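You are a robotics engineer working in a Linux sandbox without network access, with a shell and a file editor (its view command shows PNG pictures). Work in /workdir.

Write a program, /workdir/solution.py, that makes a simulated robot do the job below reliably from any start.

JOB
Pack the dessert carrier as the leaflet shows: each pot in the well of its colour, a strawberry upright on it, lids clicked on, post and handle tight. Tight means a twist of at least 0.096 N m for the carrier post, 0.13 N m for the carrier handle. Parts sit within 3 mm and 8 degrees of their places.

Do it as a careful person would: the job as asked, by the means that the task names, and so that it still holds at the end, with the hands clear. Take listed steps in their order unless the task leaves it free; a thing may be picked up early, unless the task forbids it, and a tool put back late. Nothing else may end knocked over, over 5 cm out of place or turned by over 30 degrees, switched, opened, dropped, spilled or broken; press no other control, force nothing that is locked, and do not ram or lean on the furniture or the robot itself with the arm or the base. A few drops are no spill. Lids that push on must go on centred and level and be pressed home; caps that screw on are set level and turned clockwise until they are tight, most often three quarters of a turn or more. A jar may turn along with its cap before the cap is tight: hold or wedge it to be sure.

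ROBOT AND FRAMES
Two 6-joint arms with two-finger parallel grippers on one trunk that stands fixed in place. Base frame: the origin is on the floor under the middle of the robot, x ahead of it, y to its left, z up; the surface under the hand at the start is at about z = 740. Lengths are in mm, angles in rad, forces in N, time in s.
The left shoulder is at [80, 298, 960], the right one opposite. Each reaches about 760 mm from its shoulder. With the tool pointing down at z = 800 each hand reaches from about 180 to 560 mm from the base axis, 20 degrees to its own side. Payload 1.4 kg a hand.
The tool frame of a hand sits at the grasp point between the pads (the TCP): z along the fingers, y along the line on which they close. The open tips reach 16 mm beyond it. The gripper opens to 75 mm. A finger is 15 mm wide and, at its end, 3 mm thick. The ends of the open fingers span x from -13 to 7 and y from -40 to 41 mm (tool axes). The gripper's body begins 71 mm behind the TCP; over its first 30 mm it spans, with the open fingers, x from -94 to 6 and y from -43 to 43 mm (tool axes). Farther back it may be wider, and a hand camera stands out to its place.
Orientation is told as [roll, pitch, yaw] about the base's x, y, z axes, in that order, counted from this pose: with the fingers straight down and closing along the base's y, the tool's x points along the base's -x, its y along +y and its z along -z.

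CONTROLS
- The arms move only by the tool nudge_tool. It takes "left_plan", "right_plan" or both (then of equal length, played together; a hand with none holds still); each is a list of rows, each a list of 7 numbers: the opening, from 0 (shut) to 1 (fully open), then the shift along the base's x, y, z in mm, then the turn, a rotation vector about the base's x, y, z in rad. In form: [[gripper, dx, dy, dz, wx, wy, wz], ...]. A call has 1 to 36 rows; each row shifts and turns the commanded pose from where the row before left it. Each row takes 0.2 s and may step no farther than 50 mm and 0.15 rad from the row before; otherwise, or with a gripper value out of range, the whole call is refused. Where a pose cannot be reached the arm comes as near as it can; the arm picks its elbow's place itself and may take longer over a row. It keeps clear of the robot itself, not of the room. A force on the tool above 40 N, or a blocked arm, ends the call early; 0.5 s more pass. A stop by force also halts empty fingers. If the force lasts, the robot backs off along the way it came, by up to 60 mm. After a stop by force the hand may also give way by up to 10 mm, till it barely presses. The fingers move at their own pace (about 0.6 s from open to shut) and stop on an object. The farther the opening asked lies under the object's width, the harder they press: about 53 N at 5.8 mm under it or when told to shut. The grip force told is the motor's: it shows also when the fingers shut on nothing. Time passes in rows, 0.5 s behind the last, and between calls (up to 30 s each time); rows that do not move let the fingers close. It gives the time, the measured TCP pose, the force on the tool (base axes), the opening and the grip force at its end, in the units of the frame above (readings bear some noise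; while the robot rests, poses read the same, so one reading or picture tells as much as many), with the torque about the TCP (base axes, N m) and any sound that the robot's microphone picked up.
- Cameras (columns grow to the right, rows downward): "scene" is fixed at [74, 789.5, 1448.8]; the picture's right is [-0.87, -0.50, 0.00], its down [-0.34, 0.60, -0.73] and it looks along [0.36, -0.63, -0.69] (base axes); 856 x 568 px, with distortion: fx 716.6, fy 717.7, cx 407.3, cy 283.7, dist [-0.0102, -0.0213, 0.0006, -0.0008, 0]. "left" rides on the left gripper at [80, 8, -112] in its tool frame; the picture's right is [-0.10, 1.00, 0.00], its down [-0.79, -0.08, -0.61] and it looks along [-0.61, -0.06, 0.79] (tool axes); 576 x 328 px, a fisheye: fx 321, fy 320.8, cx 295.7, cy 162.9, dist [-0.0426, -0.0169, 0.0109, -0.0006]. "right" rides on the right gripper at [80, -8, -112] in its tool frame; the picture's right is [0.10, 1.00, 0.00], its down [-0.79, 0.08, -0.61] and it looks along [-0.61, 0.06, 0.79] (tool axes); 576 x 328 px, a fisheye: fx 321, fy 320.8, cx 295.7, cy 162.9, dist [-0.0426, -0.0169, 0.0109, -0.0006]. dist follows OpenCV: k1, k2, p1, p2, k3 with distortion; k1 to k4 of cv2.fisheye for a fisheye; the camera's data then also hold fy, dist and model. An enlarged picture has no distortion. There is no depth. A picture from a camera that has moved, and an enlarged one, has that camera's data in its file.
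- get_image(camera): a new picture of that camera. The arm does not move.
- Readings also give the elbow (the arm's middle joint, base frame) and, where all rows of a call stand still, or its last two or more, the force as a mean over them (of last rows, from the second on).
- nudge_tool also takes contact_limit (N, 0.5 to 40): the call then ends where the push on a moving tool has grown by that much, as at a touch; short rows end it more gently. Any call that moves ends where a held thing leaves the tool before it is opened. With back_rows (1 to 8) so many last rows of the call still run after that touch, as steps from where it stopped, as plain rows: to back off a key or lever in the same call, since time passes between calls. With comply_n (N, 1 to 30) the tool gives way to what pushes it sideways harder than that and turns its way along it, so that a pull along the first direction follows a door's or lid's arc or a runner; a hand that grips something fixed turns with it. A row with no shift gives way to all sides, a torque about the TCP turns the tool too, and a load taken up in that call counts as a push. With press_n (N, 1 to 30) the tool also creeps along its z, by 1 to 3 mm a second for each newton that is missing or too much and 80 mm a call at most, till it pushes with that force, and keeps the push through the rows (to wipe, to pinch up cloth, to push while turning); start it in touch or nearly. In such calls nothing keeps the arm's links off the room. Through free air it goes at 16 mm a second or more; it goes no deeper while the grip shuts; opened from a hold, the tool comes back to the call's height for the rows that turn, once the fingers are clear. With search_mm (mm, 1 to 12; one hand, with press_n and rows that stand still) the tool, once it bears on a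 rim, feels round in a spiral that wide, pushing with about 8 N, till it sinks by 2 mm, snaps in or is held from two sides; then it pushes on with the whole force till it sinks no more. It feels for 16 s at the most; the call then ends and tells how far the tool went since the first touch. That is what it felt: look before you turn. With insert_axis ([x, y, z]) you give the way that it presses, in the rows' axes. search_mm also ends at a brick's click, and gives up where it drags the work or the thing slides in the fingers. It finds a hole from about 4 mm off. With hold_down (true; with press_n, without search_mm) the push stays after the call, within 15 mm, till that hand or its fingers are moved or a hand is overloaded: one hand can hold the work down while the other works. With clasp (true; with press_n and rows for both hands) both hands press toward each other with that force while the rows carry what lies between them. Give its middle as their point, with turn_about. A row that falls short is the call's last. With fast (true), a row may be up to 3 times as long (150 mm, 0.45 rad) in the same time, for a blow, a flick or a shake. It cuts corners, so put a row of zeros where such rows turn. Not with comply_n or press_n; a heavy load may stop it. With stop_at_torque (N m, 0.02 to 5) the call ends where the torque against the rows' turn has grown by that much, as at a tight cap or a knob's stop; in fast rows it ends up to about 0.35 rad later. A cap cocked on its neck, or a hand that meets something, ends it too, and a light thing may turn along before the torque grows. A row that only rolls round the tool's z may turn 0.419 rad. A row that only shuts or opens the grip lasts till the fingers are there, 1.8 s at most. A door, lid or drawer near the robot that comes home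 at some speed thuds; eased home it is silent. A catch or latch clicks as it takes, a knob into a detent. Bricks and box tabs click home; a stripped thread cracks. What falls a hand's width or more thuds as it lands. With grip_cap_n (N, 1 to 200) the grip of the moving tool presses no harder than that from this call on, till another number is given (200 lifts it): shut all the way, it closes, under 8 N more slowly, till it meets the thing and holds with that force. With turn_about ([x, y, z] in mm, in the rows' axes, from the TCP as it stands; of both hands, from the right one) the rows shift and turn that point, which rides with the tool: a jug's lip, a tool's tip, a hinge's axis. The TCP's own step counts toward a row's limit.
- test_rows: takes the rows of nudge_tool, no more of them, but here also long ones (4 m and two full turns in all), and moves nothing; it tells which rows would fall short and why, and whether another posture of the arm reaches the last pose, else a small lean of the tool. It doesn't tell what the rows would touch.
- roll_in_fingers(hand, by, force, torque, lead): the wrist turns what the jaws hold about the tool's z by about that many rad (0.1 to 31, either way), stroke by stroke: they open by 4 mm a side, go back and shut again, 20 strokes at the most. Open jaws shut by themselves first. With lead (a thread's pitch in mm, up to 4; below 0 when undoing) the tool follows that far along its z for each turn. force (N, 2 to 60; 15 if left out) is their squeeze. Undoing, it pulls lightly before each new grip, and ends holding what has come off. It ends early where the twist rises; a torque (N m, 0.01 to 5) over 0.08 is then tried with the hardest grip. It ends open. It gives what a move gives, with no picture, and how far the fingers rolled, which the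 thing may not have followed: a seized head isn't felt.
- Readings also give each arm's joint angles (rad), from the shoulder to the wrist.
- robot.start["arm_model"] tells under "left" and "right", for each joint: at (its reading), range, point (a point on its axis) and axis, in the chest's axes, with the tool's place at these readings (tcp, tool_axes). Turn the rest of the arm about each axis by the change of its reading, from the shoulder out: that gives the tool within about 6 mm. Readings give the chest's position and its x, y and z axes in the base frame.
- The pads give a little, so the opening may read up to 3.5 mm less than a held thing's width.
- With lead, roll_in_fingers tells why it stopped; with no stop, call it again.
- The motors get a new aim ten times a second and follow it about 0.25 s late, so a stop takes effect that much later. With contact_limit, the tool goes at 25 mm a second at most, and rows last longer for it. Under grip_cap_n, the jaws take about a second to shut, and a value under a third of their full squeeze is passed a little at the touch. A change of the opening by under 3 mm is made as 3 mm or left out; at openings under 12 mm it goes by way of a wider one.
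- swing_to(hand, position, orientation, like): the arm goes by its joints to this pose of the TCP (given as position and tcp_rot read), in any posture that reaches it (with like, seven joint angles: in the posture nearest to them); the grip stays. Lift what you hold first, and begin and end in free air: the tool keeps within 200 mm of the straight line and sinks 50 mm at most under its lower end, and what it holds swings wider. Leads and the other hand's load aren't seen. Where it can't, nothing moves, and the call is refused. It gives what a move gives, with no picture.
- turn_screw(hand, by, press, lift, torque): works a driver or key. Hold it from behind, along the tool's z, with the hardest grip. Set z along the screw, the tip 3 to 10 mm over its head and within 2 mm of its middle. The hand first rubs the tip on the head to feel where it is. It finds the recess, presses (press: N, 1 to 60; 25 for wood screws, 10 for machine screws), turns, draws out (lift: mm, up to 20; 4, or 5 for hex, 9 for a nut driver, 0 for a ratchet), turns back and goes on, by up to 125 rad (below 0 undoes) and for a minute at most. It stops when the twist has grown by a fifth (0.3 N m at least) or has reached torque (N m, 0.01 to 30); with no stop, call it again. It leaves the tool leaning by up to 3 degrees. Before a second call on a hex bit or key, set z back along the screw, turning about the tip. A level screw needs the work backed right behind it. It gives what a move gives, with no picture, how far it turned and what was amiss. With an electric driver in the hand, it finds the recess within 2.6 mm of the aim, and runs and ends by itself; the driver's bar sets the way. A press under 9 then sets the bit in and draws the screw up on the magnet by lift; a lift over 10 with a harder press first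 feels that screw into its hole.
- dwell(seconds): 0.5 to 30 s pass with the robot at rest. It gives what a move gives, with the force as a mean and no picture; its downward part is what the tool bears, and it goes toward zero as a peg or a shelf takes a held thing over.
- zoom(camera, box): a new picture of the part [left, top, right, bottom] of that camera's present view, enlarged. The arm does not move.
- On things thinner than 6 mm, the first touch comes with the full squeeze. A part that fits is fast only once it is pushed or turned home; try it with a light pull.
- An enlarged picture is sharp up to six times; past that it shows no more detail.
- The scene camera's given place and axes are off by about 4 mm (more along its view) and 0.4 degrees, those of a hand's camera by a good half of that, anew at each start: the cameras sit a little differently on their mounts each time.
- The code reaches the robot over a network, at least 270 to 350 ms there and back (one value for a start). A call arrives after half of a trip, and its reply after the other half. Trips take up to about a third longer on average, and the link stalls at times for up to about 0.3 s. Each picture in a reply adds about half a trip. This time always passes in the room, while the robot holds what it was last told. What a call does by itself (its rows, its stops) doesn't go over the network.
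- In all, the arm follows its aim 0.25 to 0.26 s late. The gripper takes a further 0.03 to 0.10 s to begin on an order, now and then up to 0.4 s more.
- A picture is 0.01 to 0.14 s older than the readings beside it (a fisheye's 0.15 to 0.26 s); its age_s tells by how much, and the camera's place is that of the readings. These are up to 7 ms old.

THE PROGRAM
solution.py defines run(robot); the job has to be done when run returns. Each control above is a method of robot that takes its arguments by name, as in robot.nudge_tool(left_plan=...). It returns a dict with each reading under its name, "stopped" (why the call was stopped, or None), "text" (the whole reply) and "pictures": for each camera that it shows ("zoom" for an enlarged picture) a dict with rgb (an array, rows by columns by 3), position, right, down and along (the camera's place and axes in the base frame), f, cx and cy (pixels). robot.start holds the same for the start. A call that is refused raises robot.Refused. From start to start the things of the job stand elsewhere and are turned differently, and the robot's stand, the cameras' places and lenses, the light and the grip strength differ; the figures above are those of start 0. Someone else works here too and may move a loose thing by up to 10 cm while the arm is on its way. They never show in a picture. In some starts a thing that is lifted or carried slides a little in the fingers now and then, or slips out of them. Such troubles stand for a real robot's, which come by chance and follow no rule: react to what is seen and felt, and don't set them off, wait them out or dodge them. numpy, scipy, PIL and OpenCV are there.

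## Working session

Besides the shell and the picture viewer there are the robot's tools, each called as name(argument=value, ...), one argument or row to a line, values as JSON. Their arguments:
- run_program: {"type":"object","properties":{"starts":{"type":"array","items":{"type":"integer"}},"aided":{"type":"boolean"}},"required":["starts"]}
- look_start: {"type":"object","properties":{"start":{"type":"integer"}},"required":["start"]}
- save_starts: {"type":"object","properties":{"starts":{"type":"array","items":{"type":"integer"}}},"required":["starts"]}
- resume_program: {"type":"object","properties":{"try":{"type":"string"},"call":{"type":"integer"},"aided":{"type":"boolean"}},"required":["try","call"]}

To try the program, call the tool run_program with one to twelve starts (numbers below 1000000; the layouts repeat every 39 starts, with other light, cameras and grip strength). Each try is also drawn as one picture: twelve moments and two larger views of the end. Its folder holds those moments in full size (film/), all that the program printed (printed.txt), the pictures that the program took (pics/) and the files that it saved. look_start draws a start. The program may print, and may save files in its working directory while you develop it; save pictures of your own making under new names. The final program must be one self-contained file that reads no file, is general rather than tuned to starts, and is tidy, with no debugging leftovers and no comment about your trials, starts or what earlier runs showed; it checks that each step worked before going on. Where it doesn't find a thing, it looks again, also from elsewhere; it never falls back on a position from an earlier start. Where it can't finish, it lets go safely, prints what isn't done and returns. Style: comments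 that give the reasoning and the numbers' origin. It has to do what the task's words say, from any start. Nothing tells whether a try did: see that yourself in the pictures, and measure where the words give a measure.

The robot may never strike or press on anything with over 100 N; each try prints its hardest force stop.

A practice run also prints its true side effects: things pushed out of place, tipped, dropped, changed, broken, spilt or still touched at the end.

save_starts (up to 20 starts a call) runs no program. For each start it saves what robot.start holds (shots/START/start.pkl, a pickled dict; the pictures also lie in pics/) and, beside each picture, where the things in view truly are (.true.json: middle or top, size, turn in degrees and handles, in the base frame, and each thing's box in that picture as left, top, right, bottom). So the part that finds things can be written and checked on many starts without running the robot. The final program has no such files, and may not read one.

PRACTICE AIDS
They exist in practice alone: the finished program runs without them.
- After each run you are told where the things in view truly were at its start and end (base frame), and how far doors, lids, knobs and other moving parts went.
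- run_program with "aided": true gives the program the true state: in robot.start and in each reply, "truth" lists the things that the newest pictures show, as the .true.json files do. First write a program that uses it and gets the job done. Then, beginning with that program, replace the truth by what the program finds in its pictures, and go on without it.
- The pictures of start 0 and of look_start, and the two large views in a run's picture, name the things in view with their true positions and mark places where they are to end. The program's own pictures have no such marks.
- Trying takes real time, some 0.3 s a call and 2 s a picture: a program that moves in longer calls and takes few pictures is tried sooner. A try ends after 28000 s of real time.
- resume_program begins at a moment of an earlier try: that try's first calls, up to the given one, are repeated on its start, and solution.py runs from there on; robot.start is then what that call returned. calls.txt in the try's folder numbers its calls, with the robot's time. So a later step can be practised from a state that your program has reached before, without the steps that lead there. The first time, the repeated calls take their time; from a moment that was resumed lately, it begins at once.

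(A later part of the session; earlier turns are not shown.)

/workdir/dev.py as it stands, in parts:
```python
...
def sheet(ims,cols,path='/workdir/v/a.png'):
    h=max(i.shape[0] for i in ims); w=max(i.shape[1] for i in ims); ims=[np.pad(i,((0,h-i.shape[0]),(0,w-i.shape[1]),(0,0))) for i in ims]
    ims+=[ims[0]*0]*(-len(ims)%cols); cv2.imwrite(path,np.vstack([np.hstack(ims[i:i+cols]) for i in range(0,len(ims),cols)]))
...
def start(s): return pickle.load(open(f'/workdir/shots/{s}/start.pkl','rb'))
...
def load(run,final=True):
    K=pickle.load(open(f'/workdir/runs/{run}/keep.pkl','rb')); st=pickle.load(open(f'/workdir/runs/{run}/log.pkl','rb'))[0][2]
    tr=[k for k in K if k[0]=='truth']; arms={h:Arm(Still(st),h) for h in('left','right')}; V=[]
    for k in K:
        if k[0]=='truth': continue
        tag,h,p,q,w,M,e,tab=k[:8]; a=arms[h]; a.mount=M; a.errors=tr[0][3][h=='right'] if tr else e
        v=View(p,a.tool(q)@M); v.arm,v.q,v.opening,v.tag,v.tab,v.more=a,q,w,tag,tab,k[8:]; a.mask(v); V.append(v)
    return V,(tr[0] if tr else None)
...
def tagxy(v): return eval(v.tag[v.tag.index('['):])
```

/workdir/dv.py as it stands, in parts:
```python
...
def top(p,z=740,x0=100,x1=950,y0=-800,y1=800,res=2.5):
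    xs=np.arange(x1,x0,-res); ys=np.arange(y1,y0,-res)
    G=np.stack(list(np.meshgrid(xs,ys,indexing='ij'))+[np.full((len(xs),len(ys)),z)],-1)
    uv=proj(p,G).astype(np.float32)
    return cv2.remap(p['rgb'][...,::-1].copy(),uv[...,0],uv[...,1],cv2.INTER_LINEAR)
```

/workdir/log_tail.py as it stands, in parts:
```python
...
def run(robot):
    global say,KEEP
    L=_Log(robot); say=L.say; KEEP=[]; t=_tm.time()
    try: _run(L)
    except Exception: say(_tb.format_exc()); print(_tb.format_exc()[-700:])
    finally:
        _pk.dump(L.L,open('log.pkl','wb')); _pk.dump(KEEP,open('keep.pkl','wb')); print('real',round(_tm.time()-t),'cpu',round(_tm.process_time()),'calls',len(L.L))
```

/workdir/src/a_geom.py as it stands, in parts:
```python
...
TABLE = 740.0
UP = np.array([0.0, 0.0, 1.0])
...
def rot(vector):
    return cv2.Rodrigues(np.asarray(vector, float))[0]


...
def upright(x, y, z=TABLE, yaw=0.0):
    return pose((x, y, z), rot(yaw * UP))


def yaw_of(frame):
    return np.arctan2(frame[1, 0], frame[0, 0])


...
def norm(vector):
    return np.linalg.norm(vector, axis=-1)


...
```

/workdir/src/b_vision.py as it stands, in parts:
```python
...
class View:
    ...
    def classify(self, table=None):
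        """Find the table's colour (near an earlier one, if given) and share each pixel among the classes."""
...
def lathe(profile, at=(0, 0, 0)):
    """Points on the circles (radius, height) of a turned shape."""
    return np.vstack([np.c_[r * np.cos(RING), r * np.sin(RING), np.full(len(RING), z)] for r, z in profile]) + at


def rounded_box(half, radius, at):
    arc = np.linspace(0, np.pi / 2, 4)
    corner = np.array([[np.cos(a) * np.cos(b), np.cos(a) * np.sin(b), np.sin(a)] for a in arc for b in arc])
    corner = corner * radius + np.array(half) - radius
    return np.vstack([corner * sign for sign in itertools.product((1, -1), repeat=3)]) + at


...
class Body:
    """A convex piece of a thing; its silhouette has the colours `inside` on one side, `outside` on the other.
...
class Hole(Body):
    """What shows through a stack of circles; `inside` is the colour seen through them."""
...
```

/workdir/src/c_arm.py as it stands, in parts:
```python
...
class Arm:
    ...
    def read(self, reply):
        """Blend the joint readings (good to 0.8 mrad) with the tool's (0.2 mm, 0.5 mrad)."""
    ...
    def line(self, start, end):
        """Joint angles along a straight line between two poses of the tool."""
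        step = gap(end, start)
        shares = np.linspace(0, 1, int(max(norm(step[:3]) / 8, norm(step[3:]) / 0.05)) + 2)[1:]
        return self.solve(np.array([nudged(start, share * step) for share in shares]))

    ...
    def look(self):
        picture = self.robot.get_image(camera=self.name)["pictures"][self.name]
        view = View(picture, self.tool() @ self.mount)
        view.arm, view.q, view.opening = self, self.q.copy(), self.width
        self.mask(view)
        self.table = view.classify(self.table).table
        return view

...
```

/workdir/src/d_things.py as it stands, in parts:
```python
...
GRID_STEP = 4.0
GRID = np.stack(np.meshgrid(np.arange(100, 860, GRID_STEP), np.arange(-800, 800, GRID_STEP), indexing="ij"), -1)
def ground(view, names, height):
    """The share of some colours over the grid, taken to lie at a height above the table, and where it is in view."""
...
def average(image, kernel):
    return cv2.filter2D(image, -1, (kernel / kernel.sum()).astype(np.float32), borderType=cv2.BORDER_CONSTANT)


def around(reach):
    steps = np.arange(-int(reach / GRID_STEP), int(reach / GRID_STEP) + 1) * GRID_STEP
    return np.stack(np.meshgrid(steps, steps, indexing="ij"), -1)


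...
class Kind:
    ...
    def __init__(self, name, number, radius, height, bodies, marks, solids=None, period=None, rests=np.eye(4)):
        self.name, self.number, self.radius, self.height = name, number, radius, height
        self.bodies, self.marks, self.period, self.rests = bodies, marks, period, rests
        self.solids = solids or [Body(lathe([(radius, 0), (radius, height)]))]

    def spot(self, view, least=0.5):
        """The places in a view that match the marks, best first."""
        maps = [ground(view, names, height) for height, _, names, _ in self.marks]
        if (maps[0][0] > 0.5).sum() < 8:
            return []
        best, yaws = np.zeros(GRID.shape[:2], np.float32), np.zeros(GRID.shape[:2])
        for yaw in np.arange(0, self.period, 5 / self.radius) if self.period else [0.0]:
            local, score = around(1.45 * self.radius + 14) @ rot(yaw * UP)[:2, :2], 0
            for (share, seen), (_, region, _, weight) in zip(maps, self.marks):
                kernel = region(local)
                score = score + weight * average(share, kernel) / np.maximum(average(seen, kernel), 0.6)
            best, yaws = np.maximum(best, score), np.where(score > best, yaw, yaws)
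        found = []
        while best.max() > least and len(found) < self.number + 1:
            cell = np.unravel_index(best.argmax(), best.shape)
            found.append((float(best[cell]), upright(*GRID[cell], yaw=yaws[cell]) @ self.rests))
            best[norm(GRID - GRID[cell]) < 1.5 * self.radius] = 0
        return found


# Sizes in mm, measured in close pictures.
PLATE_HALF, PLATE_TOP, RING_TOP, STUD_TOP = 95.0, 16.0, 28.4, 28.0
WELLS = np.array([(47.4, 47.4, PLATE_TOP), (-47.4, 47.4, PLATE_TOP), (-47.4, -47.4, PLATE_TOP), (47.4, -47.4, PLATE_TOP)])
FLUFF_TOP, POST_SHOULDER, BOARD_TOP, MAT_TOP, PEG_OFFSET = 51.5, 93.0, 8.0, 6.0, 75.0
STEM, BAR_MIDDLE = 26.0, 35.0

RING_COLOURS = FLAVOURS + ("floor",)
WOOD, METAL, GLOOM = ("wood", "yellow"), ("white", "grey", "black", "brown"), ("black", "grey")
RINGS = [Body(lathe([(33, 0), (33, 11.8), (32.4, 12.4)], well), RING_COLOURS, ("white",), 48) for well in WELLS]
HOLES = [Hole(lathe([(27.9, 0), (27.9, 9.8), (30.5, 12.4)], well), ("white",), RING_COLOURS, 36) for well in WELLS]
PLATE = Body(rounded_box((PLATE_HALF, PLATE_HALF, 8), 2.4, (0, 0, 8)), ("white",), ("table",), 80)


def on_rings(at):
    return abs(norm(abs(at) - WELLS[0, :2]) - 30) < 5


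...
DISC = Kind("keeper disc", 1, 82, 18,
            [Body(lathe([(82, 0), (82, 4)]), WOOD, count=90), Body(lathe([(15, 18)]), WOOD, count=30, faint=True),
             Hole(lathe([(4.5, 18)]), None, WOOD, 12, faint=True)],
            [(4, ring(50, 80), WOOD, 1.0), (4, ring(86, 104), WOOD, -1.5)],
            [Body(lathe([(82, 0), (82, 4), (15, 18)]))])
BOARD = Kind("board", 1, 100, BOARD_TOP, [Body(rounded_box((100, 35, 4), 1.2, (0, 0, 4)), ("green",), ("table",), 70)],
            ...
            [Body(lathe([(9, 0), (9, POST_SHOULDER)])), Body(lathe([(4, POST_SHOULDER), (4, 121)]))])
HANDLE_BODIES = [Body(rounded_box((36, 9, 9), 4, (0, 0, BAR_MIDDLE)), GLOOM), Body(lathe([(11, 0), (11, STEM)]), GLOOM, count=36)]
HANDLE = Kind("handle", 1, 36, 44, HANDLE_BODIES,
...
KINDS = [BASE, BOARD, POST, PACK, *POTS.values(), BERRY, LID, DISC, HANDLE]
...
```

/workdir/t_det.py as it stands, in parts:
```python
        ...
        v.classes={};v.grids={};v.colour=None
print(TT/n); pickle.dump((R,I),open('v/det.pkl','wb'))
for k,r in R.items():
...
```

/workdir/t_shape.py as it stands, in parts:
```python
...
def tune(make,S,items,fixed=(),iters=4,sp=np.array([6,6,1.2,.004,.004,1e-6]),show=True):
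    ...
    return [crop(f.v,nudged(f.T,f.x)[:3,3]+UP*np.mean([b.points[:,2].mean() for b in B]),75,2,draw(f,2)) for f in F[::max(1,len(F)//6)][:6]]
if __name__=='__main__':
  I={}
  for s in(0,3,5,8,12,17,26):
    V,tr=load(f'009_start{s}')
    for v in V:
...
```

```bash
kill -- -$(cat /tmp/bash_jobs.1000/72a430d9c396/pid); cd /workdir && python3 - <<'EOF'
p='src/d_things.py'; s=open(p).read()
a=s.index('    def spot(self'); b=s.index('# Sizes in mm')
s=s[:a]+'''    def spot(self, view, least=0.5):
        """The places in a view that match the marks, best first."""
        maps = [ground(view, names, height) for height, _, names, _ in self.marks]
        if (maps[0][0] > 0.5).sum() < 5:
            return []
        area = around(1.45 * self.radius + 28)
        yaws = np.arange(0, self.period, 9 / self.radius) if self.period else [0.0]
        # A first, rough score over all yaws at once picks the places worth a closer look.
        if self.kernels is None:
            self.kernels = np.array([[region(area @ rot(yaw * UP)[:2, :2]) for _, region, _, _ in self.marks]
                                     for yaw in yaws], np.float32)
            self.kernels /= self.kernels.sum((2, 3), keepdims=True)
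        rough, found = self.score(maps, self.kernels.mean(0)), []
        for _ in range(self.number + 2):
            cell = np.array(np.unravel_index(rough.argmax(), rough.shape))
            if rough[tuple(cell)] < (0.1 if self.period else least):
                break
            rough[norm(GRID - GRID[tuple(cell)]) < max(1.5 * self.radius, 30)] = 0
            slack = int(self.radius / 3 / GRID_STEP) if self.period else 0
            window, near = (tuple(slice(max(c - reach, 0), c + reach + 1) for c in cell)
                            for reach in (len(area) // 2 + slack, slack))
            scores, part = np.zeros((len(yaws), *rough.shape), np.float32), [(a[window], b[window]) for a, b in maps]
            for score, kernels in zip(scores, self.kernels):
                score[window] = self.score(part, kernels)
            scores = scores[(slice(None), *near)]
            k, row, column = np.unravel_index(scores.argmax(), scores.shape)
            if scores.max() > least:
                found.append((float(scores.max()), upright(*GRID[near][row, column], yaw=yaws[k]) @ self.rests))
        return sorted(found, key=lambda one: -one[0])

    def score(self, maps, kernels):
        return sum(mark[3] * average(share, kernel) / np.maximum(average(seen, kernel), 0.6)
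                   for (share, seen), mark, kernel in zip(maps, self.marks, kernels))


'''+s[b:]
s=s.replace("self.bodies, self.marks, self.period, self.rests = bodies, marks, period, rests","self.bodies, self.marks, self.period, self.rests, self.kernels = bodies, marks, period, rests, None")
s=s.replace("return cv2.filter2D(image, -1, (kernel / kernel.sum()).astype(np.float32), borderType=cv2.BORDER_CONSTANT)","return cv2.filter2D(image, -1, kernel, borderType=cv2.BORDER_CONSTANT)")
open(p,'w').write(s)
EOF
cat > t1.py <<'EOF'
exec(open('dev.py').read())
import cProfile,pstats
V,tr=load('009_start3')
def f():
  for v in V[3:5]:
    t=time.time(); v.classify(v.tab); o=[time.time()-t]
    for k in KINDS: t=time.time(); k.spot(v); o.append(time.time()-t)
    print(np.array(o))
cProfile.run('f()','/tmp/p'); pstats.Stats('/tmp/p').sort_stats('tottime').print_stats(5)
EOF
timeout 100 python3 t1.py | grep -v "^$" | cut -c1-150; uptime
```

```text
[0.05 0.49 0.29 0.08 0.05 0.06 0.04 0.05 0.05 0.04 0.06 0.03 0.42]
[0.04 0.61 0.27 0.08 0.02 0.07 0.04 0.05 0.05 0.03 0.06 0.03 0.41]
Thu Dec 24 18:57:53 2026    /tmp/p
         21730 function calls (21704 primitive calls) in 3.485 seconds
   Ordered by: internal time
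   List reduced from 207 to 5 due to restriction <5>
   ncalls  tottime  percall  cumtime  percall filename:lineno(function)
     2608    2.790    0.001    2.790    0.001 {filter2D}
      953    0.147    0.000    0.147    0.000 {method 'reduce' of 'numpy.ufunc' objects}
       24    0.066    0.003    3.399    0.142 <string>:712(spot)
       28    0.055    0.002    0.084    0.003 <string>:117(pixels)
        2    0.050    0.025    0.083    0.042 <string>:146(classify)
 18:57:53 up  1:13,  0 users,  load average: 1.14, 0.97, 0.66
```

```bash
cd /workdir && sed -i 's|np.arange(0, self.period, 9 / self.radius)|np.linspace(0, self.period, int(self.period * self.radius / 12), endpoint=False)|; s|for _ in range(self.number + 2):|for _ in range(self.number + 1):|' src/d_things.py && time timeout 560 python3 t_det.py
```

```text
[0.3  0.11 0.07 0.03 0.06 0.04 0.04 0.05 0.03 0.05 0.03 0.21]
base true 101 [0.83 0.9  0.95 1.07] [0.66 0.77 0.83 0.94] d [0.3  0.67 1.06 2.34] | false 78 [0.41 0.43 0.45 0.53] [0.   0.01 0.03 0.08] both 101 0
board true 0   d  | false 70 [0.58 0.76 1.06 1.17] [0.1  0.42 0.58 1.  ] both 0 51
post true 13 [0.93 1.   1.04 1.16] [0.42 0.5  0.54 0.89] d [ 1.97  5.69  6.47 16.83] | false 267 [0.76 0.89 0.98 1.13] [0.22 0.35 0.42 0.66] both 11 107
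cool pack true 36 [0.49 0.56 0.86 0.99] [0.58 0.99 1.   1.  ] d [ 3.95  5.42  7.36 18.08] | false 40 [0.41 0.46 0.51 0.6 ] [0.05 0.14 0.19 0.45] both 26 0
yellow pot true 52 [0.78 0.85 0.91 1.  ] [0.89 0.98 1.   1.  ] d [ 2.16  3.88  6.24 14.54] | false 68 [0.42 0.46 0.6  0.78] [0.18 0.43 0.48 0.67] both 50 24
pink pot true 60 [0.8  0.86 0.91 1.14] [0.25 0.97 0.98 1.  ] d [ 1.9   3.07  5.11 14.51] | false 81 [0.42 0.47 0.56 0.79] [0.17 0.37 0.47 0.7 ] both 56 20
purple pot true 61 [0.78 0.87 0.91 0.93] [0.78 0.9  0.92 0.98] d [ 2.39  4.42  5.99 15.22] | false 91 [0.41 0.5  0.61 0.77] [0.12 0.29 0.45 0.61] both 58 34
brown pot true 69 [0.8  0.86 0.9  0.94] [0.71 0.8  0.85 0.92] d [ 2.42  3.99  5.31 10.45] | false 193 [0.42 0.49 0.58 0.76] [0.15 0.23 0.32 0.57] both 68 19
strawberry true 227 [0.71 0.93 0.98 1.  ] [0.68 0.85 0.9  1.  ] d [ 1.82  3.28  4.79 11.48] | false 48 [0.42 0.48 0.55 0.79] [0.21 0.28 0.35 0.65] both 220 5
lid true 251 [0.61 0.97 1.03 1.11] [0.46 0.58 0.67 0.93] d [ 1.38  4.35  7.57 15.46] | false 209 [0.4  0.41 0.44 0.58] [0.1  0.19 0.23 0.58] both 230 2
keeper disc true 104 [0.57 0.87 0.97 0.99] [0.8  0.84 0.9  1.  ] d [ 1.67  3.41  4.97 12.5 ] | false 25 [0.4  0.41 0.43 0.53] [0.11 0.15 0.17 0.41] both 98 0
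handle true 0   d  | false 260 [0.46 0.65 0.8  1.08] [0.09 0.17 0.27 1.  ] both 0 45
real	3m19.642s
user	3m18.754s
sys	0m1.032s
```

```bash
cd /workdir && cat > t2.py <<'EOF'
exec(open('t_shape.py').read().split("if __name__")[0])
R,I0=pickle.load(open('v/det.pkl','rb')); I={}
for s in(0,3,5,8,12,17,26):
    V,tr=load(f'009_start{s}')
    def add(n,v,T):
        if not v.classes: v.classify(v.tab)
        I.setdefault(n,[]).append((v,T))
    for n in('board','handle'):
        L=[(j,T) for s2,j,T in I0[n] if s2==s and norm(V[j].frame[:2,3]-T[:2,3])<330]
        print(s,n,[(round(T[0,3]),round(T[1,3]),round(np.degrees(yaw_of(T)))) for j,T in L][:5])
        for j,T in L[:4]: add(n,V[j],T)
    for v in V:
        if 'post' in v.tag: add('post',v,upright(*tagxy(v),TABLE+8))
    for v in V[6:20]:
        for r in R['keeper disc']:
            if r[0]==s and V[r[1]] is v and r[3]>.8 and norm(v.frame[:2,3]-r[6:8])<270 and len([1 for a in I.get('disc',[])])<25: add('disc',v,upright(*r[6:8]))
    print([t['centre'] for t in tr[1] if 'post' in t['name']], [tagxy(v) for v in V if 'post' in v.tag][:1].__repr__().replace('np.float64',''))
ims=[]
def both(*B): return list(B),[]
def own(*B): return list(B),list(B)
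ims+=tune(lambda S:both(Body(rounded_box((S[0],S[1],4),1.2,(0,0,4)),('green',),('table',),70)),[100,35],I['board'],sp=np.array([6,6,1.2,.004,.004,.1]))
ims+=tune(lambda S:own(Body(rounded_box((S[0],S[1],S[2]),S[3],(0,0,44-S[2])),GLOOM),Body(lathe([(S[4],S[5]),(S[4],44-2*S[2])]),GLOOM,count=36)),[36,9,9,4,11,0],I['handle'],sp=np.array([6,6,3,.05,.05,.1]))
ims+=tune(lambda S:own(Body(lathe([(S[0],100),(S[0],S[1]-1),(S[0]-.8,S[1])]),METAL,count=30,faint=True),Body(lathe([(S[2],S[3]-1.5),(S[2]-1.4,S[3])]),METAL,count=24,faint=True)),[4,121,9,93],I['post'])
ims+=tune(lambda S:both(Body(lathe([(S[0],0),(S[0],S[1])]),WOOD,count=90),Body(lathe([(S[2],S[3])]),WOOD,count=30,faint=True),Hole(lathe([(S[4],S[3])]),None,WOOD,12,faint=True)),[82,4,15,18,4.5],I['disc'])
sheet(ims,6)
EOF
time python3 t2.py
```

```text
0 board [(443, -351, 172), (412, -346, 172), (411, -348, 172)]
0 handle [(284, -369, -79), (282, -370, -79)]
[[338.0, -329.0, 808.0]] [[(353.42158731237856), (-338.82459588714323)]]
3 board [(371, -272, 0), (371, -272, 1), (396, -273, -180)]
3 handle [(414, -356, 148), (414, -354, 148)]
[[294.0, -270.0, 808.0]] [[(297.32660653048134), (-267.51862489717496)]]
5 board [(310, -328, 0), (311, -328, 0)]
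5 handle [(200, -431, -166)]
[[244.0, -324.0, 808.0]] [[(242.56921733284196), (-326.76999211333276)]]
8 board [(409, -467, 20), (436, -454, 20)]
8 handle [(526, 190, 19), (457, -439, 178), (456, -440, 178)]
[[358.0, -481.0, 808.0]] [[(359.921784639405), (-475.41535624796245)]]
12 board [(500, -319, 1), (468, -322, 1)]
12 handle [(364, -430, -82), (364, -426, -82)]
[[394.0, -320.0, 808.0]] [[(392.61683640564775), (-315.4722843863643)]]
17 board [(432, -460, 162)]
17 handle []
[[386.0, -444.0, 808.0]] [[(398.59759677083196), (-445.45170778309546)]]
26 board [(402, -252, 0), (402, -254, 0), (404, -256, 0)]
26 handle [(585, -325, 43)]
[[318.0, -260.0, 808.0]] [[(326.9321428742679), (-251.32814840927233)]]
[99.93 34.65] 16 / 16 sup [0.48 0.71 0.88] res 0.17 dz -0.01 0.16
[36.42 10.08  8.77  5.99 10.83 -0.07] 11 / 11 sup [0.45 1.   1.  ] res 0.12 dz 0.0 0.66
[  3.82 121.7    8.45  93.31] 8 / 14 sup [0.53 0.58 0.68] res 0.79 dz 0.04 0.16
[83.03  2.61 16.06 15.53  4.19] 8 / 8 sup [0.97 1.   1.  ] res 0.12 dz 0.01 0.14
real	0m18.247s
user	0m17.149s
sys	0m1.244s
```

View /workdir/v/a.png

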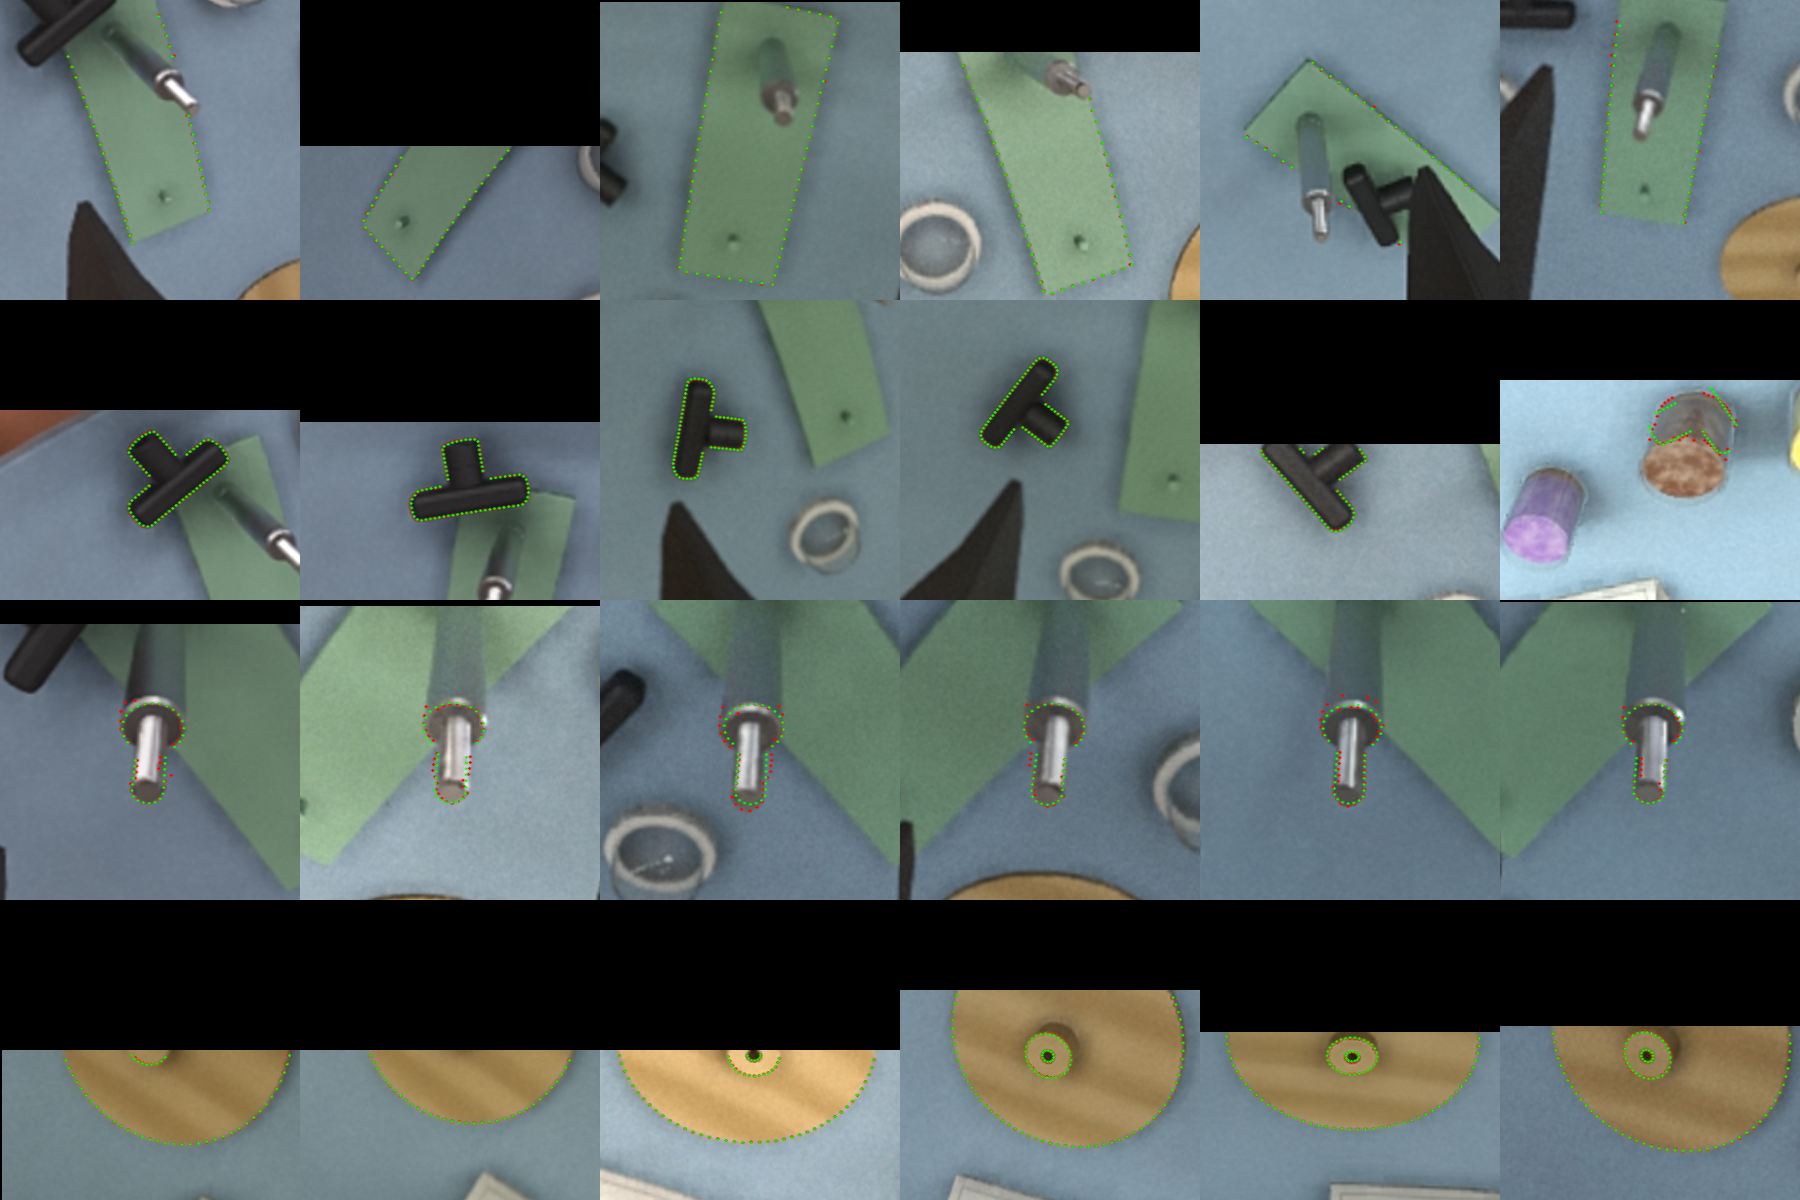

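```bash
cd /workdir && cat > t2.py <<'EOF'
exec(open('t_shape.py').read().split("if __name__")[0])
I=[]
for s in(0,3,5,12,17,26):
    V,tr=load(f'009_start{s}')
    I+=[(v.classify(v.tab),tr[2]) for v in V if v.tag=='cal'][1::2]
def mk(S):
    W=[(a*S[0],b*S[0],16) for a in(1,-1) for b in(1,-1)]
    return [Body(rounded_box((95,95,8),S[6],(0,0,8)),('white',),('table',),80)]+[Body(lathe([(S[1],0),(S[1],S[2]-.6),(S[1]-.6,S[2])],w),RING_COLOURS,('white',),48) for w in W]+[Hole(lathe([(S[3],0),(S[3],S[2]-S[4]),(S[3]+S[5],S[2])],w),('white',),RING_COLOURS,36) for w in W],[]
tune(mk,[47.4,33,12.4,27.9,2.6,2.6,2.4],I,sp=np.array([10,10,10,.05,.05,.05]),iters=3)
tune(mk,[47.4,33,12.4,27.9,2.6,2.6,1.5],I,fixed=(6,),sp=np.array([10,10,10,.05,.05,.05]),iters=3)
EOF
time timeout 550 python3 t2.py
```

```text
[47.3  32.94 12.32 27.79  2.88  3.    3.77] 24 / 24 sup [0.8  0.88 0.9 ] res 0.17 dz 1.2 0.58
[47.64 33.07 12.88 28.15  2.79  2.97  1.5 ] 24 / 24 sup [0.8  0.88 0.89] res 0.19 dz -0.76 0.72
real	3m27.539s
user	3m28.214s
sys	0m0.654s
```

```bash
cd /workdir && python3 - <<'EOF'
p='src/d_things.py'; s=open(p).read()
s=s.replace("47.4","47.35").replace("[(33, 0), (33, 11.8), (32.4, 12.4)]","[(32.95, 0), (32.95, 11.7), (32.35, 12.3)]").replace("[(27.9, 0), (27.9, 9.8), (30.5, 12.4)]","[(27.8, 0), (27.8, 9.4), (30.8, 12.3)]").replace("8), 2.4, (0, 0, 8)","8), 3.4, (0, 0, 8)").replace("16.0, 28.4, 28.0","16.0, 28.3, 28.0")
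s=s.replace("STEM, BAR_MIDDLE = 26.0, 35.0","STEM, BAR_MIDDLE = 26.5, 35.2").replace("rounded_box((36, 9, 9), 4, (0, 0, BAR_MIDDLE))","rounded_box((36.3, 10.1, 8.8), 6, (0, 0, BAR_MIDDLE))").replace("lathe([(11, 0), (11, STEM)])","lathe([(10.9, 0), (10.9, STEM)])")
s=s.replace("lathe([(82, 0), (82, 4)]), WOOD, count=90), Body(lathe([(15, 18)])","lathe([(82.4, 0), (82.4, 3.5)]), WOOD, count=90), Body(lathe([(16, 17.5)])").replace("Hole(lathe([(4.5, 18)])","Hole(lathe([(4.3, 17.5)])").replace("(82, 4), (15, 18)","(82, 4), (16, 18)")
open(p,'w').write(s)
EOF
cat > t1.py <<'EOF'
exec(open('dev.py').read())
import dv
ims=[]
for z in(800,890):
  for s in(0,8,3,15):
    p=start(s)['pictures']['scene']; im=dv.top(p,z,-100,400,-600,600,2.7); 
    for x in(60,130): cv2.line(im,(0,int((400-x)/2.7)),(999,int((400-x)/2.7)),(0,0,255),1)
    for y in(-300,300): cv2.line(im,(int((600-y)/2.7),0),(int((600-y)/2.7),999),(0,0,255),1)
    ims.append(im)
sheet(ims,4)
EOF
python3 t1.py
```

```text
(no output)
```

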